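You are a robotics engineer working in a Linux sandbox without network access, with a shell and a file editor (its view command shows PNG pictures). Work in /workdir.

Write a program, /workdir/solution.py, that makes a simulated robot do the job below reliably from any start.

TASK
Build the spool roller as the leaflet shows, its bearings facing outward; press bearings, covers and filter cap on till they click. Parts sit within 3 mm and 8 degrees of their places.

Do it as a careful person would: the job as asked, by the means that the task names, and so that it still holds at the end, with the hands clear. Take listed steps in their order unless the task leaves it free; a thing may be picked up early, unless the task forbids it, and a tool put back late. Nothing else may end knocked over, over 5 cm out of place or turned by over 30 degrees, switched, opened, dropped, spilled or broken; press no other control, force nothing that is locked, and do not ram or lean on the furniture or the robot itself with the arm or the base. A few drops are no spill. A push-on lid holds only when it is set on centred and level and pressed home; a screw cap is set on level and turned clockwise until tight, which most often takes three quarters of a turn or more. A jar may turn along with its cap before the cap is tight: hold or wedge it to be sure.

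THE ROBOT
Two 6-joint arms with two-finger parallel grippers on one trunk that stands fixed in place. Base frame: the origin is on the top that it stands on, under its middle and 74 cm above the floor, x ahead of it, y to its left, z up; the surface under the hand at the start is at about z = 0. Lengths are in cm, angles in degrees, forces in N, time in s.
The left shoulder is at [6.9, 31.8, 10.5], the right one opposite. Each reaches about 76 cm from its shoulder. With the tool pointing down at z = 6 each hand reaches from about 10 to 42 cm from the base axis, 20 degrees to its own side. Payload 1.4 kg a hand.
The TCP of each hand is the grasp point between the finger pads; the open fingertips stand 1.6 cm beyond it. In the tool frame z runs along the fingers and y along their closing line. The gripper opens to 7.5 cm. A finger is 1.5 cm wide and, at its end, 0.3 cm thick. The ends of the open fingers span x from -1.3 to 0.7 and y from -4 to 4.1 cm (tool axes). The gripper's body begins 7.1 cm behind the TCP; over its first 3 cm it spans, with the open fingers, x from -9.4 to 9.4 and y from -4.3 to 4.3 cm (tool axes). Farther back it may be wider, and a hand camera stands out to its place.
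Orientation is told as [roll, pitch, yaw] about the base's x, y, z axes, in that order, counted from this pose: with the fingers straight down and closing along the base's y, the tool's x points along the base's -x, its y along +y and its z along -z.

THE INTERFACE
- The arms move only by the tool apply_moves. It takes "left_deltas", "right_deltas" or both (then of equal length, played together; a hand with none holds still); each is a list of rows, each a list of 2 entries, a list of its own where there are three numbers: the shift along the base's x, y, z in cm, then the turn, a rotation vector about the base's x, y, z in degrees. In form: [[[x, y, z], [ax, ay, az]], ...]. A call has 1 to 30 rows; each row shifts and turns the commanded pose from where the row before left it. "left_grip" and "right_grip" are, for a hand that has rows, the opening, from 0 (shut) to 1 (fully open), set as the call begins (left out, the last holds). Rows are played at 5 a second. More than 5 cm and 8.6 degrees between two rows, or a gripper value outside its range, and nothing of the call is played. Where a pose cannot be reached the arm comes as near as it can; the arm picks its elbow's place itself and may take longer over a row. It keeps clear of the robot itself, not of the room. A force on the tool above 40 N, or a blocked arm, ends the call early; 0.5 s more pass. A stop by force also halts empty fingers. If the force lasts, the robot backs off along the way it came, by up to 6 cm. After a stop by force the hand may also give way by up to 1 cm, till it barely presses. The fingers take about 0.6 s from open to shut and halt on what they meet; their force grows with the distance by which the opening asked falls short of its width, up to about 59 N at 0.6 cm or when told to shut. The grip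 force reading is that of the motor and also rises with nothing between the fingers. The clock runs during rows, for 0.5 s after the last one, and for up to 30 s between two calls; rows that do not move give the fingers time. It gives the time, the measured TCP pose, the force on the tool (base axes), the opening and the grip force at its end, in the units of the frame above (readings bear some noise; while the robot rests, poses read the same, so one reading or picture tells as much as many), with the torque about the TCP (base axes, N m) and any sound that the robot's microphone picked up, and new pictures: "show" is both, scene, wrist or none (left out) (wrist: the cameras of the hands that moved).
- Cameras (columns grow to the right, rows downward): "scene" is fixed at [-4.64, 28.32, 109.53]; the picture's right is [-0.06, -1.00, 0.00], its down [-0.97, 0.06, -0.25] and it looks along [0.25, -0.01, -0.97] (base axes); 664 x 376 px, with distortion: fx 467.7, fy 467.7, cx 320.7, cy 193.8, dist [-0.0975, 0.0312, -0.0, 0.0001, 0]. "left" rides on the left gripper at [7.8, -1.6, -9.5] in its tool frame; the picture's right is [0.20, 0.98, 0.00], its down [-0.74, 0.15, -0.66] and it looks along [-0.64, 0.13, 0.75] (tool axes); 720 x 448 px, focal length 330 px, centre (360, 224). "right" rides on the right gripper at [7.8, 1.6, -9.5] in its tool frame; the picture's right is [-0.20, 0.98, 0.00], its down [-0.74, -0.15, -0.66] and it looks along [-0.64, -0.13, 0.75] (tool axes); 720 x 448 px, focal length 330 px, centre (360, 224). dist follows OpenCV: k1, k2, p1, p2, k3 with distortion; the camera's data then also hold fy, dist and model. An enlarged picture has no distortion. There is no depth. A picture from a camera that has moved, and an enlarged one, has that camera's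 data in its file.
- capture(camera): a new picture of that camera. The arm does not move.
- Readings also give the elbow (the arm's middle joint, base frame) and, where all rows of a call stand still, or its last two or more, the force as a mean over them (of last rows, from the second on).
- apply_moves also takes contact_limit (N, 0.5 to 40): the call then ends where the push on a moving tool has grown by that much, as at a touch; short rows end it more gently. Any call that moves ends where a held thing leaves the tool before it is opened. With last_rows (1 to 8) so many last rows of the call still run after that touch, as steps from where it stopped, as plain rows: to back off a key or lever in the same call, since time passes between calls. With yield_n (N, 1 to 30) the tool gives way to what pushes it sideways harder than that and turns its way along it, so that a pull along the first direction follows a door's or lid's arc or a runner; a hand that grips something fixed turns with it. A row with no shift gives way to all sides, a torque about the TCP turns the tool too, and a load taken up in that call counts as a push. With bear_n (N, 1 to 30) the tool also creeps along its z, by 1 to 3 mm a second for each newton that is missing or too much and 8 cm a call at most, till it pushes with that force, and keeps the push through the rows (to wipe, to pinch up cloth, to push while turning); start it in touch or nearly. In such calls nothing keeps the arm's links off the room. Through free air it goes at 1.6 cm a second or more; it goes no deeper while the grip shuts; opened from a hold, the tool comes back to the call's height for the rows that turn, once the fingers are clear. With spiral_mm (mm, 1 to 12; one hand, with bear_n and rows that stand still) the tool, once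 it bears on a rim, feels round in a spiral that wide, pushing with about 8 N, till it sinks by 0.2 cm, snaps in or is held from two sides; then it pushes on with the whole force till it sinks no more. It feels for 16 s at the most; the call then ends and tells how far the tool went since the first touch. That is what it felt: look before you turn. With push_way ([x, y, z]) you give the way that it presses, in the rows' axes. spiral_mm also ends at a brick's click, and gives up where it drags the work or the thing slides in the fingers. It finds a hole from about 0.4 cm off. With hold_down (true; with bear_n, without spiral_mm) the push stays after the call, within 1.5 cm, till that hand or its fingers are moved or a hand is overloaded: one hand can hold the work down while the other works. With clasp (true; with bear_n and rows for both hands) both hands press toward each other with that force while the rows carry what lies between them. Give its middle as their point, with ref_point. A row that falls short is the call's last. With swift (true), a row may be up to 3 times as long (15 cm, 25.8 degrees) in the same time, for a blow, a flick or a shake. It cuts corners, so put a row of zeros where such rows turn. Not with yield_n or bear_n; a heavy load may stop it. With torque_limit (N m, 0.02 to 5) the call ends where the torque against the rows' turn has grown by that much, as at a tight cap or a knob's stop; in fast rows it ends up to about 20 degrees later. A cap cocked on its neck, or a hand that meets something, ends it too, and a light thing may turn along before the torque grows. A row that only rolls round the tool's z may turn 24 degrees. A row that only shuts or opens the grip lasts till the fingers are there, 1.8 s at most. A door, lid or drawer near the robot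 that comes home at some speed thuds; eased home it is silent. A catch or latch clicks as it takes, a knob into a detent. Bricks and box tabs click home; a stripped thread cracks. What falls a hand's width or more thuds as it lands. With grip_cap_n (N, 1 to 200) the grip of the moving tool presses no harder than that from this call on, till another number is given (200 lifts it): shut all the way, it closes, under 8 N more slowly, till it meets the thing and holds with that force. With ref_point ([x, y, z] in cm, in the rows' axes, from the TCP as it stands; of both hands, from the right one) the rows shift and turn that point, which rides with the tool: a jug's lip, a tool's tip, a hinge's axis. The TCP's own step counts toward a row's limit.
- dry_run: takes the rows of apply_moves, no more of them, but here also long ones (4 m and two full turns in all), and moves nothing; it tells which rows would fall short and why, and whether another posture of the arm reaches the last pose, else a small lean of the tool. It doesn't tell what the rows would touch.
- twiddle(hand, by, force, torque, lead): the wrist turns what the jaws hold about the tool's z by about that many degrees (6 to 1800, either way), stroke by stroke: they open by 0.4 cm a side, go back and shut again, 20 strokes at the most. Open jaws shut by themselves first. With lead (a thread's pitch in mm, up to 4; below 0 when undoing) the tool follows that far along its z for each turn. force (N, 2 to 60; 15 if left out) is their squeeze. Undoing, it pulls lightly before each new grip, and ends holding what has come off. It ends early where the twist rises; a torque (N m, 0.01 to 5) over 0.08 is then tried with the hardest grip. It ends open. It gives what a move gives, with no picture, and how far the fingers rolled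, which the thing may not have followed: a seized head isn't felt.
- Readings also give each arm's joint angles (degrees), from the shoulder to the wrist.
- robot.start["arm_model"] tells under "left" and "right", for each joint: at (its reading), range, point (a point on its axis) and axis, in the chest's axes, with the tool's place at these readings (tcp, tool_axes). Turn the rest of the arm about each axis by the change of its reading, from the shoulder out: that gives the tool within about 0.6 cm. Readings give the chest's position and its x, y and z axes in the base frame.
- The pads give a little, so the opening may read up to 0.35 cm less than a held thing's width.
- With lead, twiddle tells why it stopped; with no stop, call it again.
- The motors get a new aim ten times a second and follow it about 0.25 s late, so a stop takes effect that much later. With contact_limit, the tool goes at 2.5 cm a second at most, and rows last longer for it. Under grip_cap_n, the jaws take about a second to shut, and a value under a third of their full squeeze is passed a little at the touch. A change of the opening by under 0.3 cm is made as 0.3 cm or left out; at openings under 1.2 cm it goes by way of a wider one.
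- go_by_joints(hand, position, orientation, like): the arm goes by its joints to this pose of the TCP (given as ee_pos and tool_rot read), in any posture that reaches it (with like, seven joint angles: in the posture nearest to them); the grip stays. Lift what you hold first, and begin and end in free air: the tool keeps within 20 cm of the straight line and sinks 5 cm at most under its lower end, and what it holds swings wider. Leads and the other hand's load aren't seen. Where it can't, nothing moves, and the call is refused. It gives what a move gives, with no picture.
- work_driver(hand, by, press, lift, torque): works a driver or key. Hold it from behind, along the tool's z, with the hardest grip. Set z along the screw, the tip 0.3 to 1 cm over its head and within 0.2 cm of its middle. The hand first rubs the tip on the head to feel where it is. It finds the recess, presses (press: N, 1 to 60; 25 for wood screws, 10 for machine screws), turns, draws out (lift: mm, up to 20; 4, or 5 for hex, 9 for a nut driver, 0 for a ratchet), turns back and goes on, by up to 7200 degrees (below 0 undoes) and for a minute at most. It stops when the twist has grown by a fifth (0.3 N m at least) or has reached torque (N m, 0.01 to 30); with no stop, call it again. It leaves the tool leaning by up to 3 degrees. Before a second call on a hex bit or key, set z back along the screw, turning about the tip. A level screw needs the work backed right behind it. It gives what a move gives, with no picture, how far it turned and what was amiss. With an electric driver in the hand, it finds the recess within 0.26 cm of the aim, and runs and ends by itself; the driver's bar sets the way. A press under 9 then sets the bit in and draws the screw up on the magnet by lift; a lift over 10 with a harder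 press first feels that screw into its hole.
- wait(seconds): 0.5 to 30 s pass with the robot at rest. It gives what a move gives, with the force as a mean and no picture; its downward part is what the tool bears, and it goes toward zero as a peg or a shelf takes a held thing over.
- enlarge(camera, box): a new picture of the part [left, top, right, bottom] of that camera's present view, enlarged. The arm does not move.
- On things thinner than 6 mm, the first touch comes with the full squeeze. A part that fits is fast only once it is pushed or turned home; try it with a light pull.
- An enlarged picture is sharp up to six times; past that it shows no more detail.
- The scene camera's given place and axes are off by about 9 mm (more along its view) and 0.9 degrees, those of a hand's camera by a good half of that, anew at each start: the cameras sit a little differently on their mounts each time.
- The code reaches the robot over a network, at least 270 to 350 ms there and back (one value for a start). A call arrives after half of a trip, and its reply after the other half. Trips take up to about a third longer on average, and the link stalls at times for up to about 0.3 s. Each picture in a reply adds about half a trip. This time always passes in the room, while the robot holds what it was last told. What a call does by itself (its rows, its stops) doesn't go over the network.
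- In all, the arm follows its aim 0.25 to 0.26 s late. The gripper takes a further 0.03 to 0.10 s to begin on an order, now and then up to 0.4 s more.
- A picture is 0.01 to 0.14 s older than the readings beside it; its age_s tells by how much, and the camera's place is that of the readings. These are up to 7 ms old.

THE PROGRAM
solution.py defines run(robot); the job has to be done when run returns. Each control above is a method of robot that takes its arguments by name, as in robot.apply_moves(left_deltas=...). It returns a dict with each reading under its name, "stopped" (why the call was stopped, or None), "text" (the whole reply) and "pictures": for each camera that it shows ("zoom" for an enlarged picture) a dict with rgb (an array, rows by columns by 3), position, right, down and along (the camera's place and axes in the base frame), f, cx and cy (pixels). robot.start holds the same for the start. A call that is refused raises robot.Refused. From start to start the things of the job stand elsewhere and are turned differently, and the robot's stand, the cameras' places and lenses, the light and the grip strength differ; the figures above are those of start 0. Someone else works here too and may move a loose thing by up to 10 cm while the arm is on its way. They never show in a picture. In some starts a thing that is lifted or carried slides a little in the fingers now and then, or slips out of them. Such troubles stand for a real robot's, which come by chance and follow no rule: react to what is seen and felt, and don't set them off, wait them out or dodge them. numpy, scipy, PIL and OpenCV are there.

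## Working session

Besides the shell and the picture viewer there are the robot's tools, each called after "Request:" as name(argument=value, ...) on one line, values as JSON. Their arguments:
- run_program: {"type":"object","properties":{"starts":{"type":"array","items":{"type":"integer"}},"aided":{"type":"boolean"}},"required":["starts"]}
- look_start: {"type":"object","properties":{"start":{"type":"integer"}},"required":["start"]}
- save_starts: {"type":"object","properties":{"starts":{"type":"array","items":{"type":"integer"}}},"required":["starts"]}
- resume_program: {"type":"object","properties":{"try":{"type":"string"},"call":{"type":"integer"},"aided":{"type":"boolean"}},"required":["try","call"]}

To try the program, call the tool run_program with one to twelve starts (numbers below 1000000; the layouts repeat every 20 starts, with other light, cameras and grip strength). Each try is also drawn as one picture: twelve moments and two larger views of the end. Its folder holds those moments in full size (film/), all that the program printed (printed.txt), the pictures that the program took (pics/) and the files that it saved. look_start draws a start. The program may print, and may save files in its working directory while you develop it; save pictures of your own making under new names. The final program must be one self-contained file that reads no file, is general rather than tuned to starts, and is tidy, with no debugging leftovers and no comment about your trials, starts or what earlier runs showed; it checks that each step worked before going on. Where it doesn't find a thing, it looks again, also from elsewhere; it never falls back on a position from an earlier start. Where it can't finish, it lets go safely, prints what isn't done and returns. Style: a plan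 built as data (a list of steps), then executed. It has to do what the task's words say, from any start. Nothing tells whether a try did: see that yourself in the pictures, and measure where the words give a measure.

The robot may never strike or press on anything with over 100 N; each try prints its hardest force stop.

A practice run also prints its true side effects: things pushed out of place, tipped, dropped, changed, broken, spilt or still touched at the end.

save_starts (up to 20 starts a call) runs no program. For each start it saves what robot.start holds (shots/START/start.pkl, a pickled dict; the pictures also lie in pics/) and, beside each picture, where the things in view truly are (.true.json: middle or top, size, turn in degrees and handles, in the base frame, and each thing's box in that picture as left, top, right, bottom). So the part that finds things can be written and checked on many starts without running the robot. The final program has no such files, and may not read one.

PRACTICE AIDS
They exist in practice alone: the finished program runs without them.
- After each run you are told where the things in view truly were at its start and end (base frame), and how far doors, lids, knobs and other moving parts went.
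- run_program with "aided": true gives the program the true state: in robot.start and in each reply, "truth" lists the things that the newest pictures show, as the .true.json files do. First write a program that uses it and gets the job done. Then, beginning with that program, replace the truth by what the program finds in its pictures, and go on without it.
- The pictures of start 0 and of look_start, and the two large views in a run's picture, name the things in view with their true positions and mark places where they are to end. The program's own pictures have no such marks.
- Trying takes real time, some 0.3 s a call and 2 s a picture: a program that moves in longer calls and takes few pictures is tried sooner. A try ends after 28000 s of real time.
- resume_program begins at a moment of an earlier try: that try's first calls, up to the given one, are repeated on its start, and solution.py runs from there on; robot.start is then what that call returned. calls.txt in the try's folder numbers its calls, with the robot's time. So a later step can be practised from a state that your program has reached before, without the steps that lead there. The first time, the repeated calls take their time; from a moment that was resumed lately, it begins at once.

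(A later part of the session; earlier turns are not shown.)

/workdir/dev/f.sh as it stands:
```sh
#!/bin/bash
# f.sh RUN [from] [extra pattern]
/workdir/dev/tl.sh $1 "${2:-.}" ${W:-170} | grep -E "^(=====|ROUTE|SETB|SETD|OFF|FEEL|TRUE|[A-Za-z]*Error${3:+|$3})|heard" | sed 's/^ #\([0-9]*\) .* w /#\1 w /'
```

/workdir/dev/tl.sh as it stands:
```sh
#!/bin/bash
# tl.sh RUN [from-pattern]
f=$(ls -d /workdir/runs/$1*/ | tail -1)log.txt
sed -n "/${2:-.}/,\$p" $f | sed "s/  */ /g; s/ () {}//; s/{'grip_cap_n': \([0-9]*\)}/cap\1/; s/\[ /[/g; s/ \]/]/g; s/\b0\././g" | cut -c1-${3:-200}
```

Request:
resume_program(try="020_start0", call=260, aided=true)

```text
start 0: the program ran to its end; ended at 561 s after 78 calls; force stops 0; side effects: sr felt is still touched; picture: runs/021_start0/film.png
truly, at the start (base frame, cm): roller cheek middle [20.0, 43.8, 1.8], turned -3.0 degrees; roller cheek middle [35.5, 47.5, 2.6], turned -90.0 degrees; filter cup middle [39.6, 61.3, 2.2], turned 123.0 degrees; felt plug middle [42.1, 49.9, 1.3], turned 112.0 degrees; skate bearing middle [24.3, 9.0, 2.0], turned -90.0 degrees; skate bearing middle [24.3, 3.3, 2.0], turned -90.0 degrees; bearing cover middle [36.6, 6.8, 2.2], turned 95.0 degrees; skate bearing middle [24.3, -2.4, 2.0], turned -90.0 degrees; skate bearing middle [24.3, -8.1, 2.0], turned -90.0 degrees; bearing cover middle [36.4, -10.5, 1.5], turned -22.0 degrees; filter cap middle [33.2, 59.8, 2.0], turned -145.0 degrees; blue shorts middle [43.9, -27.2, 3.2], its own corners (two of the hem, then the upper outer ends) [[39.9, -32.0, 0.1], [50.9, -30.1, 0.1], [52.6, -32.3, 2.6], [39.6, -36.3, 0.5]], the middle of its top edge [52.4, -28.0, 4.5], 19% lying open; cheek board middle [30.8, 51.5, 0.8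], turned -90.0 degrees; yellow t-shirt middle [42.9, 77.6, 3.5], its own corners (two of the hem, then the upper outer ends) [[36.9, 75.2, 0.1], [42.0, 79.9, 0.1], [53.5, 76.5, 0.1], [45.4, 73.7, 0.1]], the middle of its top edge [44.5, 75.5, 7.7], 17% lying open; bearing board middle [30.8, 0.5, 1.0], turned -90.0 degrees; roller base middle [28.8, 26.0, 2.3], turned -90.0 degrees
truly, at the end (base frame, cm): roller cheek middle [25.5, 28.8, 3.4], turned -90.0 degrees; roller cheek middle [35.6, 47.5, 2.6], turned -90.0 degrees; filter cup middle [28.8, 19.1, 5.0], turned 151.0 degrees; felt plug middle [42.1, 50.0, 5.4], turned 113.0 degrees; skate bearing middle [24.3, 9.0, 2.0], turned -90.0 degrees; skate bearing middle [24.3, 3.3, 2.0], turned -90.0 degrees; bearing cover middle [36.6, 6.8, 2.2], turned 95.0 degrees; skate bearing middle [25.4, 33.3, 4.2], turned 174.0 degrees; bearing cover middle [24.4, 28.8, 4.1], turned -90.0 degrees; filter cap middle [33.2, 59.8, 2.0], turned -145.0 degrees; cheek board middle [30.8, 51.5, 0.8], turned -90.0 degrees; roller leaflet middle [57.0, 30.9, 13.3], turned -88.0 degrees; blue shorts middle [43.9, -27.2, 3.2], its own corners (two of the hem, then the upper outer ends) [[39.9, -32.0, 0.1], [50.9, -30.1, 0.1], [52.6, -32.3, 2.6], [39.6, -36.3, 0.5]], the middle of its top edge [52.4, -28.0, 4.5], 19% lying open; yellow t-shirt middle [42.9, 77.6, 3.5], its own corners (two of the hem, then the upper outer ends) [[36.9, 75.2, 0.1], [42.0, 79.9, 0.1], [53.5, 76.5, 0.1], [45.4, 73.7, 0.1]], the middle of its top edge [44.5, 75.5, 7.7], 17% lying open; roller base middle [28.7, 26.0, 2.3], turned -90.0 degrees; bearing board middle [30.8, 0.5, 1.0], turned -90.0 degrees
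```

```bash
cd /workdir && dev/f.sh 021; dev/tl.sh 021 . 260 | grep -A1 -B1 bear_n
```

```text
#268 w 2.66 58.8 heard: snap
TRUE [('cheek', [25.5, 28.8, 3.4], 93, -90.0), ('cover', [24.4, 28.8, 4.1], 93, -90.0)]
TRUE [('cheek', [25.5, 28.8, 3.4], 93, -90.0), ('cover', [24.4, 28.8, 4.1], 93, -90.0)]
===== CHECKPOINT 286 begin filter cup
ROUTE cup [('l', 2, 'mount')] cpu 8
===== CHECKPOINT 301 in hand filter cup
OFF [-.77 -.26 5.36] [-.06 .01 -.43] true-est [.17 -.04 .]
OFF [-.11 -.41 2.04] [-.2 -.47 -.11] true-est [.11 .01 .02]
FEEL
OFF [.09 -.01 1.38] [.11 -.12 .02] true-est [.11 .01 -.02]
OFF [.03 -. .02] [.03 .06 -.01] true-est [.07 . .04]
===== CHECKPOINT 314 is in filter cup
TRUE [('r cup', [28.8, 19.1, 5.0], 0, 151.0)]
===== CHECKPOINT 319 begin felt plug
ROUTE plug [('l', 8, 'mount')] cpu 7
SETBACK the plug does not show in the left hand
SETBACK the plug does not show in the left hand
SETBACK the plug does not show in the left hand
SETBACK gave up
 #283 t463 l 2 [26.35 28.62 8.07] err [-.14 -.01 .03] F [-.4 -.4 -.2] w .31 .0 
 #284 t467 l 15 () {'bear_n': 4} [26.46 28.63 7.43] err [-.03 . -.61] F [-.9 .2 6.4] w .31 .0 
 #285 t469 l 6 [26.38 28.76 9.95] err [-.13 -.07 -1.48] F [.3 -.4 .3] w .31 .0 
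```

```bash
cd /workdir && ls && wc -l src/*.py
```

```text
dev
pics
runs
shots
solution.py
src
start0
   81 src/10_geom.py
   86 src/20_mesh.py
   81 src/25_parts.py
   35 src/28_plan.py
  337 src/30_vision.py
  158 src/40_arm.py
  129 src/45_grasps.py
  157 src/50_hand.py
  139 src/60_bench.py
  263 src/70_fetch.py
  150 src/80_mount.py
 1616 total
```

```bash
cd /workdir && cat src/00* src/10_geom.py src/20_mesh.py src/25_parts.py src/28_plan.py 2>/dev/null
```

```text
"""Builds the spool roller in the order of its leaflet."""
import heapq
from collections import Counter, namedtuple
from contextlib import suppress
from copy import copy
from functools import lru_cache

import cv2
import numpy as np
from scipy.spatial.distance import cdist
from scipy.spatial.transform import Rotation

# ---------------------------------------------------------------- poses (cm, degrees)

X, Y, Z = np.eye(3)


def turn(vector):
    return cv2.Rodrigues(np.radians(np.asarray(vector, float)))[0]


def turn_of(matrix):
    return Rotation.from_matrix(matrix[:3, :3]).as_rotvec(degrees=True)


def pose(place=(0, 0, 0), axes=np.eye(3)):
    result = np.eye(4)
    result[:3, :3], result[:3, 3] = axes, place
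    return result


def spin(vector):
    return pose(axes=turn(vector))


def inv(a):
    return pose(-a[:3, :3].T @ a[:3, 3], a[:3, :3].T)


def apply(a, points):
    return np.asarray(points, float) @ a[:3, :3].T + a[:3, 3]


def size(vector):
    return np.linalg.norm(vector, axis=-1)


def unit(vector):
    vector = np.asarray(vector, float)
    return vector / np.maximum(size(vector), 1e-12)[..., None]


def frame(place, y, z):
    """The pose at `place` whose z is as given and whose y is as near as can be."""
    z = unit(z)
    x = unit(np.cross(y, z))
    return pose(place, np.column_stack([x, np.cross(z, x), z]))


def nudged(a, step):
    """Pose `a` shifted and turned about its own origin, along the outer axes."""
    return pose(a[:3, 3] + step[:3], turn(step[3:]) @ a[:3, :3])


def step_between(a, b):
    return np.r_[b[:3, 3] - a[:3, 3], turn_of(b[:3, :3] @ a[:3, :3].T)]


def angle(a, b):
    return np.degrees(np.arccos(np.clip(unit(a) @ unit(b), -1, 1)))


def turn_onto(a, b):
    """The least turn that takes direction `a` to direction `b`."""
    return turn(unit(np.cross(a, b)) * angle(a, b))


def heading(vector):
    return np.degrees(np.arctan2(vector[1], vector[0]))


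# ---------------------------------------------------------------- shapes

class Shape:
    """A surface made of lofts. A loft is a list of closed, counter-clockwise outlines, from the bottom up."""

    def __init__(self, *lofts, paint=None):
        faces, normals, ends, sides = [], [], [], []
        for loft in lofts:
            a = np.array(loft, float)
            b = np.roll(a, -1, axis=1)
            n = unit(np.cross(b[1:] - a[:-1], a[1:] - b[:-1]))
            faces += [np.stack([a[:-1], b[:-1], b[1:]], 2), np.stack([a[:-1], b[1:], a[1:]], 2)]
            normals += [n, n]
            ends += [np.stack([a[1:-1], b[1:-1]], 2), np.stack([a[:-1], a[1:]], 2)]
            sides += [np.stack([n[:-1], n[1:]], 2), np.stack([np.roll(n, 1, axis=1), n], 2)]
        faces = np.concatenate([f.reshape(-1, 3, 3) for f in faces])
        solid = size(np.cross(faces[:, 1] - faces[:, 0], faces[:, 2] - faces[:, 0])) > 1e-7
        self.faces = faces[solid]
        self.normals = np.concatenate([n.reshape(-1, 3) for n in normals])[solid]
        ends = np.concatenate([e.reshape(-1, 2, 3) for e in ends])
        sides = np.concatenate([s.reshape(-1, 2, 3) for s in sides])
        flatness = (sides[:, 0] * sides[:, 1]).sum(1)
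        real = (flatness < 0.99999) & (size(ends[:, 1] - ends[:, 0]) > 1e-6)
        self.ends, self.sides, self.sharp = ends[real], sides[real], flatness[real] < 0.85
        self.paint = paint
        self.pieces = [np.reshape(loft, (-1, 3)) for loft in lofts]
        self.corners = np.concatenate(self.pieces)

    def facing(self, eye):
        return self.faces[((eye - self.faces[:, 0]) * self.normals).sum(1) > 1e-4]

    def hides(self, eye, points):
        """Which of the points lie behind this shape, seen from `eye` (all in the shape's frame)."""
        f = self.facing(eye) - eye
        dual = np.cross(np.roll(f, -1, axis=1), np.roll(f, -2, axis=1))
        volume = (dual[:, 0] * f[:, 0]).sum(1)
        keep = np.abs(volume) > 1e-7
        dual = dual[keep] / volume[keep, None, None]
        a, b, c = ((points - eye) @ dual[:, k].T for k in range(3))
        return ((a > 0) & (b > 0) & (c > 0) & (a + b + c > 1.001)).any(1)

    def edge_marks(self, eye, spacing):
        """Evenly spaced marks on the creases and outlines that face `eye`: edge, share of its length, is outline."""
        front = ((eye - self.ends[:, :1]) * self.sides).sum(2) > 0
        outline = front[:, 0] != front[:, 1]
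        edges = np.flatnonzero(outline | (self.sharp & front[:, 0]))
        rays = unit(self.ends[edges] - eye)
        length = size(rays[:, 1] - rays[:, 0])
        run = np.cumsum(length)
        marks = np.arange(spacing / 2, run[-1], spacing)
        k = np.searchsorted(run, marks)
        return edges[k], 1 - (run[k] - marks) / length[k], outline[edges[k]]

    def on_edges(self, edges, shares):
        a, b = self.ends[edges, 0], self.ends[edges, 1]
        return a + (b - a) * shares[:, None], unit(b - a)


def oblong(half_x, half_y, z, at=(0, 0), corner=0.0):
    angles = np.radians(np.linspace(0, 90, 7 if corner > 0.5 else 4) if corner else [45.0])
    return [(at[0] + sx * (half_x - corner) + corner * np.cos(a + k * np.pi / 2),
             at[1] + sy * (half_y - corner) + corner * np.sin(a + k * np.pi / 2), z)
            for k, (sx, sy) in enumerate([(1, 1), (-1, 1), (-1, -1), (1, -1)]) for a in angles]


def closed(*outlines):
    first, last = (np.tile(np.mean(o, axis=0), (len(o), 1)) for o in (outlines[0], outlines[-1]))
    return [first, *outlines, last]


def block(half_x, half_y, low, high, at=(0, 0), corner=0.0):
    return closed(oblong(half_x, half_y, low, at, corner), oblong(half_x, half_y, high, at, corner))


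def rounded_block(half_x, half_y, low, high, bevel, at=(0, 0), corner=0.0):
    corner = max(corner, 1.05 * bevel)
    steps = [(bevel * (1 - np.sin(a)), bevel * (1 - np.cos(a))) for a in np.radians([0, 30, 60, 90])]
    levels = [(inset, low + rise) for inset, rise in steps] + [(inset, high - rise) for inset, rise in steps[::-1]]
    return closed(*[oblong(half_x - inset, half_y - inset, z, at, corner - inset) for inset, z in levels])


def lathe(profile, at=(0, 0), facets=40):
    angles = np.arange(facets) * 2 * np.pi / facets
    return [[(at[0] + r * np.cos(a), at[1] + r * np.sin(a), z) for a in angles] for r, z in profile]


# ---------------------------------------------------------------- the kit and the gripper, as shapes

PIN_X = 4.5          # a cheek's pins and a cover's holes, either side of the middle
PIN_TOP = 1.7        # from a cheek's mid-plane
SLOT_X, SLOT_Y, SLOT_TOP = 2.355, 2.8, 2.39
RING_Y, RING_TOP = -6.9, 4.59
TIP = np.array([0.05, 0.0, 1.55])     # between the ends of the fingers, in tool axes
# Sections through a finger: z, x of its straight and of its sloping edge, and inner and outer y beyond the opening.
FINGER = np.array([(-7.1, 0.69, -8.5, 0.4, 2.5), (-5.56, 0.69, -7.18, 0.347, 2.6), (-4.75, 0.68, -6.13, 0.295, 2.27),
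                   (-1.22, 0.68, -2.98, 0.082, 0.777), (0.07, 0.66, -1.83, 0.003, 0.55),
                   (1.43, 0.65, -0.61, -0.002, 0.308), (1.55, 0.45, -0.41, 0.013, 0.212)])


def base_shape():
    slots = [[oblong(0.64 - inset, 2.835 - inset, z, (side * SLOT_X, SLOT_Y))
              for inset, z in [(-0.01, 1.001), (0, 1.001), (0, SLOT_TOP), (0.165, SLOT_TOP), (0.32, 2.235), (0.32, 1)]]
             for side in (-1, 1)]
    ring = lathe([(0.94, 3.62), (1.55, 3.62), (1.55, RING_TOP), (1.08, RING_TOP), (0.93, 4.44), (0.93, 3.62),
                  (0.94, 3.62)], (0, RING_Y))
    post = block(0.88, 0.56, 0.9, RING_TOP, (0, -8.9))
    return Shape(rounded_block(4.94, 9.93, 0.28, 1, 0.12), post, ring, *slots, paint="base")


def cheek_shape():
    tab = closed(oblong(2.36, 0.16, -3.3), oblong(2.5, 0.298, -3.16), oblong(2.5, 0.298, -1.8))[:-1]
    pins = [lathe([(0.56, 0.29), (0.55, 0.29), (0.55, 0.35), (0.36, 0.35), (0.36, PIN_TOP - 0.16), (0.24, PIN_TOP),
                   (0, PIN_TOP)], (side * PIN_X, 0), 24) for side in (-1, 1)]
    return Shape(block(6.19, 1.69, -0.29, 0.29, (0, -0.1), 1.0), apply(spin([-90, 0, 0]), tab), *pins, paint="cheek")


def cover_shape():
    holes = [lathe([(0.44, 0.236), (0.43, 0.236), (0.43, -0.236), (0.44, -0.236)], (side * PIN_X, 0), 24)
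             for side in (-1, 1)]
    rib = [oblong(2.77 + out, 0.59 + out, 0.236, corner=0.16 + out) for out in (0.01, 0)]
    rib += rounded_block(2.77, 0.59, 0, 1.07, 0.15, corner=0.16)[5:]
    return Shape(block(5.99, 1.385, -0.235, 0.235), rib, *holes, paint="cover")


def bearing_shape():
    half = [(0.4, 0.3), (0.45, 0.35), (0.6, 0.35), (0.6, 0.33), (0.92, 0.33), (0.92, 0.35), (1.1, 0.35)]
    return Shape(lathe([(r, -z) for r, z in half] + half[::-1] + [(0.4, -0.3)]))


@lru_cache(None)
def hand_shape(opening):
    """Roughly, all of a hand that hides things: the fingers and the body behind them."""
    fingers = [closed(*[oblong((front - back) / 2, (outer - inner) / 2, z,
                               ((front + back) / 2, side * (opening + inner + outer) / 2))
                        for z, front, back, inner, outer in FINGER]) for side in (1, -1)]
    return Shape(*fingers, block(5.2, 3.6, -10, -7, (-4.3, 0)))


@lru_cache(None)
def fingers_shape(opening):
    """The free part of the fingers. Their edges are rounded, so only their outline shows."""
    def section(z, front, back, inner, outer):
        bevel = min(0.07, (outer - inner) / 4)
        return [(x, opening / 2 + y, z) for x, y in [
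            (front - bevel, inner), (front, inner + bevel), (front, outer - bevel), (front - bevel, outer),
            (back + bevel, outer), (back, outer - bevel), (back, inner + bevel), (back + bevel, inner)]]

    finger = np.array(closed(*[section(*row) for row in FINGER[1:]])[1:])
    shape = Shape(finger, finger[:, ::-1] * [1, -1, 1])
    shape.sharp[:] = False
    return shape


SHAPES = {
    "base": base_shape(),
    "cheek": cheek_shape(),
    "cover": cover_shape(),
    "bearing": bearing_shape(),
    "cup": Shape(lathe([(0, -1.35), (0.75, -1.35), (0.9, -1.2), (0.9, -0.35)]),
                 lathe([(0.9, -0.35), (1.4, -0.35), (1.4, 0.72), (1.26, 0.72), (1.26, 1.33), (1.1, 1.33), (1.1, -0.2),
                        (0, -0.2)]), paint="cup"),
    "plug": Shape(lathe([(0, -1.25), (0.87, -1.25), (1, -1.12), (1, 1.12), (0.87, 1.25), (0, 1.25)]), paint="plug"),
    "cap": Shape(lathe([(0, 0.6), (1.3, 0.6), (1.3, -1.2), (1.55, -1.2), (1.55, 0.75), (1.0, 1.0), (0.5, 1.15),
                        (0, 1.2)]), paint="cap"),
}


# ---------------------------------------------------------------- the plan

# `seat` is the part's place in the base's frame; `cheek` is the step of the cheek whose pins take it, if any.
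Step = namedtuple("Step", "name kind seat cheek", defaults=[None])

NEAR = Step("near cheek", "cheek", frame((-SLOT_X, SLOT_Y, 4.28), Z, -X))
FAR = Step("far cheek", "cheek", frame((SLOT_X, SLOT_Y, 4.28), Z, X))
PLAN = [
    NEAR,
    FAR,
    Step("first near bearing", "bearing", NEAR.seat @ pose((PIN_X, 0, 0.7)), NEAR),
    Step("second near bearing", "bearing", NEAR.seat @ pose((-PIN_X, 0, 0.7)), NEAR),
    Step("near cover", "cover", NEAR.seat @ pose((0, 0, 1.32)), NEAR),
    Step("first far bearing", "bearing", FAR.seat @ pose((-PIN_X, 0, 0.7)), FAR),
    Step("second far bearing", "bearing", FAR.seat @ pose((PIN_X, 0, 0.7)), FAR),
    Step("far cover", "cover", FAR.seat @ pose((0, 0, 1.32)), FAR),
    Step("filter cup", "cup", pose((0, RING_Y, 4.94))),
    Step("felt plug", "plug", pose((0, RING_Y, 6.0))),
    Step("filter cap", "cap", pose((0, RING_Y, 6.86))),
]
STEP_NAMED = {step.name: step for step in PLAN}

# How a part goes in, by its distance from the seat: where it first touches, how far the hand aims,
# and how near it has to be before it is let go. `squeeze` is the grip in N.
Fit = namedtuple("Fit", "touch aim near squeeze")
FITS = {
    "cheek": Fit(1.4, -0.5, 0.35, 40),
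    "bearing": Fit(1.35, 0.25, 0.85, 30),
    "cover": Fit(0.6, -0.4, 0.42, 40),
    "cup": Fit(1.0, -0.4, 0.3, 15),
    "plug": Fit(1.55, -0.1, 0.6, 7),
    "cap": Fit(1.6, -0.1, 0.5, 20),
}
```

```bash
cd /workdir && cat src/30_vision.py
```

```text
# ---------------------------------------------------------------- seeing

RANDOM = np.random.default_rng(1)


def ramp(value, low, high):
    return np.clip((value - low) / (high - low), 0, 1)


def grown(mask, pixels):
    return cv2.dilate(mask, np.ones((2 * int(pixels) + 1,) * 2, np.uint8))


def chroma(rgb):
    """How much redder than green and how much greener than blue, as logarithms."""
    level = np.log(rgb + 6)
    return level[..., 0] - level[..., 1], level[..., 1] - level[..., 2]


def wood_tint(rgb):
    """The bench's chroma in this camera: the yardstick for all other colours."""
    red, warm = chroma(np.asarray(rgb, np.float32))
    wood = (red > 0.03) & (red < 0.35) & (warm > 0.15) & (warm < 0.6) & (rgb[..., 1] > 80)
    return (float(np.median(red[wood])), float(np.median(warm[wood]))) if wood.any() else (0.16, 0.27)


class Picture:
    """A picture, the pose of its camera, and the shapes (with their poses) that stand in its view."""

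    def __init__(self, shot, eye, tint, blockers=()):
        self.rgb = np.asarray(shot["rgb"], np.float32)
        self.focal, self.centre = shot["f"], np.array([shot["cx"], shot["cy"]]) - 0.5
        self.eye, self.tint, self.blockers = eye, tint, list(blockers)
        self.extent = np.array(self.rgb.shape[1::-1])
        self.kept = {}

    def pixels(self, points):
        ahead = apply(inv(self.eye), points)
        return ahead[..., :2] / np.maximum(ahead[..., 2:], 0.3) * self.focal + self.centre

    def ground(self, pixels, height):
        """Where the rays through these pixels meet the level `height`."""
        flat = (np.asarray(pixels, float) - self.centre) / self.focal
        rays = np.concatenate([flat, np.ones_like(flat[..., :1])], -1) @ self.eye[:3, :3].T
        return self.eye[:3, 3] + rays * (height - self.eye[2, 3]) / np.minimum(rays[..., 2:], -0.01)

    def smooth(self, blur):
        blur = 0.8 * 2 ** max(0, round(np.log2(blur / 0.8)))
        if blur not in self.kept:
            self.kept[blur] = cv2.GaussianBlur(16 * np.sqrt(self.rgb + 4), (0, 0), blur)
        return self.kept[blur]

    def paint(self, kind):
        """For each pixel, from 0 to 1, how well it has the colour of that kind of thing."""
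        if kind not in self.kept:
            rgb = cv2.GaussianBlur(self.rgb, (0, 0), 1.0)
            red, warm = chroma(rgb)
            wood_red, wood_warm = self.tint
            wood = (np.abs(red - wood_red) < 0.08) & (np.abs(warm - wood_warm) < 0.12)
            light = rgb[..., 0] / (np.median(rgb[..., 0][wood]) if wood.mean() > 0.05 else 170.0)
            grey = ramp((red + warm) / (wood_red + wood_warm), 0.75, 0.45) * ramp(red, -0.25, -0.15)
            crimson = ramp(red - 1.3 * warm, 0.15, 0.35) * ramp(red - wood_red, 0.08, 0.2)
            self.kept[kind] = {
                "cheek": ramp(red - wood_red, 0.11, 0.23) * (1 - crimson) * ramp(light + ramp(red, 0.5, 1), 0.4, 0.65),
                "cover": ramp(red, -0.15, -0.35) * ramp(warm, -0.2, -0.1),
                "plug": ramp(warm - wood_warm - 2 * (red - wood_red), 0.2, 0.38) * ramp(warm - wood_warm, 0.05, 0.2),
                "cap": crimson,
                "bearing": crimson,
                "cup": grey * ramp(light, 0.4, 0.6),
                "paper": grey * ramp(light, 0.75, 0.9),
                "wood": wood,
                "base": np.maximum(grey * ramp(light, 0.95, 0.75), ramp(light, 0.3, 0.2)),
            }[kind].astype(np.float32)
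        return self.kept[kind]

    def silhouette(self, shape, where, shrink=1):
        mask = np.zeros(self.extent[::-1] // shrink, np.uint8)
        for piece in shape.pieces:
            corners = np.clip(self.pixels(apply(where, piece)) / shrink * 8, -1e5, 1e5).astype(np.int32)
            cv2.fillConvexPoly(mask, cv2.convexHull(corners), 1, shift=3)
        return mask

    def open_view(self):
        if "open" not in self.kept:
            blocked = np.zeros(self.extent[::-1], np.uint8)
            for shape, where in self.blockers:
                blocked |= self.silhouette(shape, where)
            self.kept["open"] = 1 - grown(blocked, 2 + self.focal / 200)
        return self.kept["open"]

    def edges(self):
        """The strength, from 0 to 1, of the picture's edges, one pixel wide."""
        if "edges" not in self.kept:
            image = self.smooth(self.focal / 800)
            dx, dy = (cv2.Sobel(image, cv2.CV_32F, k, 1 - k) for k in (1, 0))
            contrast = np.hypot(dx, dy).max(2)
            least = max(10, 3 * np.median(contrast))
            thin = cv2.Canny(dx.astype(np.int16), dy.astype(np.int16), least, 1.5 * least, L2gradient=True) > 0
            self.kept["edges"] = thin * contrast / (contrast + 2 * least)
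        return self.kept["edges"]

    def behind(self, blockers):
        """The same picture with more shapes standing in its view."""
        other = copy(self)
        other.blockers = self.blockers + list(blockers)
        other.kept = {key: value for key, value in self.kept.items() if key != "open"}
        return other

    def marks(self, shape, where, riders=(), count=500):
        """Visible marks on the shape's edges: place on the shape, pixel, outward normal, and whether only
        background lies beyond. Riders are shapes that may hide it, posed in its frame."""
        eye = apply(inv(where), self.eye[:3, 3])
        spacing = 4 / self.focal
        for _ in range(2):
            edges, shares, outline = shape.edge_marks(eye, spacing)
            points, along = shape.on_edges(edges, shares)
            pixels = self.pixels(apply(where, points))
            keep = np.flatnonzero(((pixels > 5) & (pixels < self.extent - 6)).all(1))
            if len(keep) < 1.2 * count:
                break
            spacing *= len(keep) / count
        keep = keep[~shape.hides(eye, points[keep])]
        for other, at in [*riders, *[(s, inv(where) @ at) for s, at in self.blockers]]:
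            keep = keep[~other.hides(apply(inv(at), eye), apply(inv(at), points[keep]))]
        points, pixels = points[keep], pixels[keep]
        outward = unit(np.cross(along[keep], points - eye))
        outward *= np.where((outward * shape.sides[edges[keep]].sum(1)).sum(1) < 0, -1, 1)[:, None]
        tangent = unit(self.pixels(apply(where, points + 0.01 * along[keep])) - pixels)
        normals = tangent[:, ::-1] * [1, -1]
        normals *= np.sign((normals * (self.pixels(apply(where, points + 0.01 * outward)) - pixels)).sum(1))[:, None]
        return points, pixels, normals, outline[keep] & ~shape.hides(eye, eye + 9 * (points + 0.04 * outward - eye))


def sample(image, pixels):
    pixels = pixels.astype(np.float32)
    return cv2.remap(image, pixels[..., 0], pixels[..., 1], cv2.INTER_CUBIC, borderMode=cv2.BORDER_REPLICATE)


STEPS = np.arange(-16, 17)


def edge_evidence(picture, part, parts, where, reach):
    """Looks for edges across each mark, `reach` cm to either side, in STEPS. Gives how the marks move with the pose,
    the strength and the exact place of the edge at each step, and which marks lie on the outline."""
    shape, at = part
    riders = [(other[0], inv(at) @ other[1]) for other in parts if other is not part]
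    points, pixels, normals, outer = picture.marks(shape, where @ at, riders, 200 + 300 // len(parts))
    if not len(points):
        return np.zeros((0, 6)), np.zeros((0, len(STEPS))), np.zeros((0, len(STEPS))), outer
    points, seen = apply(at, points), inv(picture.eye) @ where
    ahead = apply(seen, points)
    step = np.clip(reach * picture.focal / np.median(ahead[:, 2]) / STEPS[-1], 0.4, 6)
    slope = np.c_[normals, -(normals * ahead[:, :2]).sum(1) / ahead[:, 2]] @ seen[:3, :3]
    slope *= picture.focal / ahead[:, 2:] / step
    line = pixels[:, None] + normals[:, None] * step * np.arange(STEPS[0] - 1, STEPS[-1] + 2)[:, None]
    across, along = max(1, step) * normals[:, None], max(1.5, step) * normals[:, None, ::-1] * [1, -1]
    image = picture.smooth(0.7 * step)
    contrast = size(sum(sample(image, line + k * along + across) - sample(image, line + k * along - across)
                        for k in (-1, 0, 1))) / 3
    before, here, after = contrast[:, :-2], contrast[:, 1:-1], contrast[:, 2:]
    excess = np.maximum(here - np.clip(2 * np.percentile(here, 20), 1, 3.5), 0)
    strength = ((here > before) & (here >= after)) * excess / (excess + 5)
    if shape.paint:
        inside, outside = (sample(picture.paint(shape.paint), line[:, 1:-1] + k * across) for k in (-2.5, 2.5))
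        strength *= np.where(outer[:, None], np.clip(0.3 + 0.7 * inside - 0.5 * outside, 0.1, 1),
                             0.3 + 0.15 * (inside + outside))
    place = STEPS + np.clip(0.5 * (before - after) / np.minimum(before - 2 * here + after, -1e-6), -0.5, 0.5)
    return np.c_[slope, np.radians(np.cross(points, slope))], strength, place, outer


def attraction(strength, place, width):
    """For each mark and step: the pull of the edge that draws most, and that edge's place."""
    pulls = strength[:, None] * np.exp(-0.5 * ((STEPS[:, None] - STEPS) / width) ** 2).astype(np.float32)
    pull = np.pad(pulls.max(2), ((0, 0), (1, 1)))
    return pull, np.pad(np.take_along_axis(place, pulls.argmax(2), 1), ((0, 0), (1, 1)))


def best_step(slope, strength, place, stiffness, drift, draws):
    """The change of pose that lays most marks on edges: random draws of edges, the best of them refined."""
    rows = np.arange(len(slope))

    def under(table, steps):
        return table[rows, np.clip(np.rint(steps @ slope.T).astype(int) - STEPS[0] + 1, 0, len(STEPS) + 1)]

    def solve(slopes, weights, targets):
        weighted = np.swapaxes(slopes * weights[..., None], -1, -2)
        pull = weighted @ targets[..., None] - (stiffness * drift)[:, None]
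        return np.linalg.solve(weighted @ slopes + np.diag(stiffness), pull)[..., 0]

    def merit(steps):
        return under(narrow[0], steps).sum(1) - 0.004 * len(rows) * (stiffness * (steps + drift) ** 2).sum(1)

    narrow, wide = attraction(strength, place, 1.6), attraction(strength, place, 3.5)
    steps = np.zeros((1, len(drift)))
    if draws:
        odds = (strength ** 2).ravel().astype(float) + 1e-12
        marks, at = np.divmod(RANDOM.choice(odds.size, (draws, 8), p=odds / odds.sum()), len(STEPS))
        drawn = solve(slope[marks], 1.0 * (np.arange(8) < RANDOM.integers(2, 9, (draws, 1))), place[marks, at])
        steps = np.r_[steps, drawn[np.argsort(-merit(drawn))[:24]]]
    for pull, target in [wide] * 3 + [narrow] * 5:
        steps = solve(slope, 0.15 * under(pull, steps), under(target, steps))
    step = steps[merit(steps).argmax()]
    return step, under(narrow[0], step[None])[0]


# Some parts, by number, may shift and turn about `pivot` against the others: six figures of `slack` tell how far.
Play = namedtuple("Play", "members pivot slack")
# A second picture, from a camera that rides with the parts and has them at `anchor`, of a shape that stands at `where`.
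LookBack = namedtuple("LookBack", "picture anchor shape where")
Fitting = namedtuple("Fitting", "where match parts")


def fit(picture, parts, guess, slack, plays=(), back=None):
    """The pose at which the edges of the parts (shapes with their poses in a common frame) lie on those of the picture,
    how well they do, from 0 to 1, and the parts as they then are.
    `slack` is how far the guess may be off, along and about its own axes."""
    slack = np.array([np.repeat(slack, 6 // len(slack))] + [play.slack for play in plays], float)
    radius = min(4, max(size(apply(at, shape.corners)).max() for shape, at in parts))
    reach = 2 * slack[:, :3].max() + np.radians(slack[:, 3:].max()) * radius
    where, match, placed, drift, free = guess, 0.0, list(parts), np.zeros_like(slack), slack > 0
    finest = 0.3 if back else 0.03
    for reach in [reach] + [reach / 2.2 ** k for k in range(6) if reach / 2.2 ** k > finest + 0.03] + [finest]:
        found = [edge_evidence(picture, part, placed, where, reach) for part in placed]
        if back:
            part = (back.shape, inv(where) @ back.where)
            slope, *rest = edge_evidence(back.picture, part, [part], back.anchor, reach)
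            found.append((-slope, *rest))
        slope, strength, place, outer = (np.concatenate(column) for column in zip(*found))
        if len(slope) < 15:
            return Fitting(guess, 0.0, parts)
        owner = np.repeat(range(len(found)), [len(evidence[0]) for evidence in found])
        slope = np.stack([slope] + [np.c_[slope[:, :3], slope[:, 3:] - np.radians(np.cross(play.pivot, slope[:, :3]))]
                                    * np.isin(owner, play.members)[:, None] for play in plays], 1)
        steps = np.zeros_like(slack)
        steps[free], support = best_step(slope[:, free], strength, place, slack[free] ** -2, drift[free],
                                         800 if reach > finest else 0)
        where = where @ nudged(pose(), steps[0])
        match = np.average(ramp(support, 0.03, 0.25), weights=0.4 + outer)
        drift = np.r_[[step_between(pose(), inv(guess) @ where)], drift[1:] + steps[1:]]
        for play, shift in zip(plays, drift[1:]):
            for k in play.members:
                placed[k] = (parts[k][0], nudged(pose(play.pivot), shift) @ inv(pose(play.pivot)) @ parts[k][1])
    return Fitting(where, match, placed)


def colour_match(picture, kind, where):
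    """How well the thing's colour lies where it should, from 0 to 1."""
    if kind == "bearing":
        eye = unit(apply(inv(where), picture.eye[:3, 3]))
        seal = picture.pixels(apply(where, lathe([(0.76, 0.33 * np.sign(eye[2]))])))
        shown = sample(picture.open_view(), seal) * (abs(eye[2]) > 0.35)
        return ramp(((sample(picture.paint(kind), seal) * shown).sum() + 1) / (shown.sum() + 1), 0, 0.7)
    drawn = picture.silhouette(SHAPES[kind], where) * picture.open_view()
    patch = (picture.paint(kind) > 0.5) * picture.open_view() * grown(drawn, 2 + 0.1 * np.sqrt(drawn.sum()))
    shaded = kind == "cup" and size(where[:3, 3] - picture.eye[:3, 3]) < 18.5     # it then has the bench's colour
    return max((drawn & patch).sum() / max((drawn | patch).sum(), 1), 0.85 * shaded)


def edges_explained(picture, kind, where):
    """What share of the edges within the thing's outline its shape accounts for."""
    shape, scale = SHAPES[kind], picture.focal / size(where[:3, 3] - picture.eye[:3, 3])
    drawn = np.zeros(picture.extent[::-1], np.uint8)
    columns, rows = np.rint(picture.marks(shape, where, count=3000)[1]).astype(int).T
    drawn[rows, columns] = 1
    edges = picture.edges() * picture.open_view() * grown(picture.silhouette(shape, where), 1 + 0.1 * scale)
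    return (edges * grown(drawn, 2 + 0.04 * scale)).sum() / max(edges.sum(), 1)


def locate(picture, kind, guess, slack, pivot=None):
    """The pose of a thing near a guess, and how sure that is, from 0 to 1. The slack holds for the pivot's axes."""
    pivot = guess if pivot is None else pivot
    moved, match, _ = fit(picture, [(SHAPES[kind], inv(pivot) @ guess)], pivot, slack)
    where = moved @ inv(pivot) @ guess
    return where, match * colour_match(picture, kind, where) * edges_explained(picture, kind, where)


def follow(picture, kind, guess, slack):
    """Like `locate`, but it also tries from where the thing's colour is thickest."""
    best = locate(picture, kind, guess, slack)
    if best[1] < 0.55:
        distance = size(guess[:3, 3] - picture.eye[:3, 3])
        reach = int(3 * slack[0] * picture.focal / distance / 4) + 1
        colour = ((picture.paint(kind) - 0.2) * picture.open_view())[::4, ::4].astype(np.float32)
        drawn = picture.silhouette(SHAPES[kind], guess, 4).astype(np.float32)
        shift = np.array(cv2.minMaxLoc(cv2.matchTemplate(np.pad(colour, reach), drawn, cv2.TM_CCORR))[3]) - reach
        shifted = pose(picture.eye[:3, :2] @ shift * 4 * distance / picture.focal) @ guess
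        best = max([best] + [locate(picture, kind, shifted, slack) for _ in range(2)], key=lambda result: result[1])
    return best


def middle_of(mask):
    moments = cv2.moments(mask, True)
    return np.array([moments["m10"], moments["m01"]]) / max(moments["m00"], 1)


def patches(picture, kind):
    """The patches with that kind's colour and about its size: (mask, place on the bench) for each."""
    least, most = {"base": (30, 260), "cheek": (8, 110), "cover": (6, 80), "bearing": (0.5, 4), "plug": (1.5, 10),
                   "cup": (2.5, 16), "cap": (3, 16)}[kind]
    mask = (picture.paint(kind) > 0.4).astype(np.uint8) * picture.open_view()
    mask = cv2.morphologyEx(mask, cv2.MORPH_CLOSE if kind == "bearing" else cv2.MORPH_OPEN, np.ones((3, 3), np.uint8))
    count, labels, stats, middles = cv2.connectedComponentsWithStats(mask)
    places = picture.ground(middles, 1.8)
    ahead = apply(inv(picture.eye), places)
    areas = stats[:, cv2.CC_STAT_AREA] * (ahead[:, 2] / picture.focal) ** 2 * ahead[:, 2] / size(ahead)
    return [((labels == k).astype(np.uint8), places[k]) for k in range(1, count)
            if least < areas[k] < most and size(ahead[k]) < 50]


# How a thing may lie: its tilt, and how readily that is believed.
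RESTS = {"base": {0: 1}, "cheek": {0: 1, 180: 0.85}, "cover": {0: 1, 180: 0.85}, "bearing": {0: 1, 90: 0.7},
         "plug": {0: 1, 90: 1}, "cup": {0: 1, 60: 1, 90: 1, 180: 0.9}, "cap": {0: 1, 25: 1, 90: 0.85, 180: 1}}


def identify(picture, kind, patch, place, tries):
    """The pose of a thing of this kind that best explains the patch, and how sure that is, from 0 to 1."""
    clear, small = picture.open_view()[::2, ::2], patch[::2, ::2]
    slack = {"base": (0.7, 3), "cheek": (0.7, 8), "cover": (0.7, 10)}.get(kind, (0.7, 12))
    is_round = kind in ("bearing", "plug", "cup", "cap")
    results = []
    for tilt, belief in RESTS[kind].items():
        guesses = []
        yaws = range(0, 180 if kind in ("cover", "bearing", "plug") else 360, 30 if is_round else 12)
        for yaw in [0] if is_round and tilt % 180 == 0 else yaws:
            where = pose(place * [1, 1, kind != "base"], turn(yaw * Z) @ turn(tilt * X))
            for _ in range(4):
                drawn = picture.silhouette(SHAPES[kind], where, 2) * clear
                if drawn.any():
                    where = pose(place - picture.ground(2 * middle_of(drawn), place[2])) @ where
            guesses.append(((drawn & small).sum() / max((drawn | small).sum(), 1), where))
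        guesses.sort(key=lambda guess: -guess[0])
        for k in range(tries):
            where, sure = locate(picture, kind, guesses[k % len(guesses)][1], slack)
            results.append((where, sure * belief))
    return max(results, key=lambda result: result[1])
```

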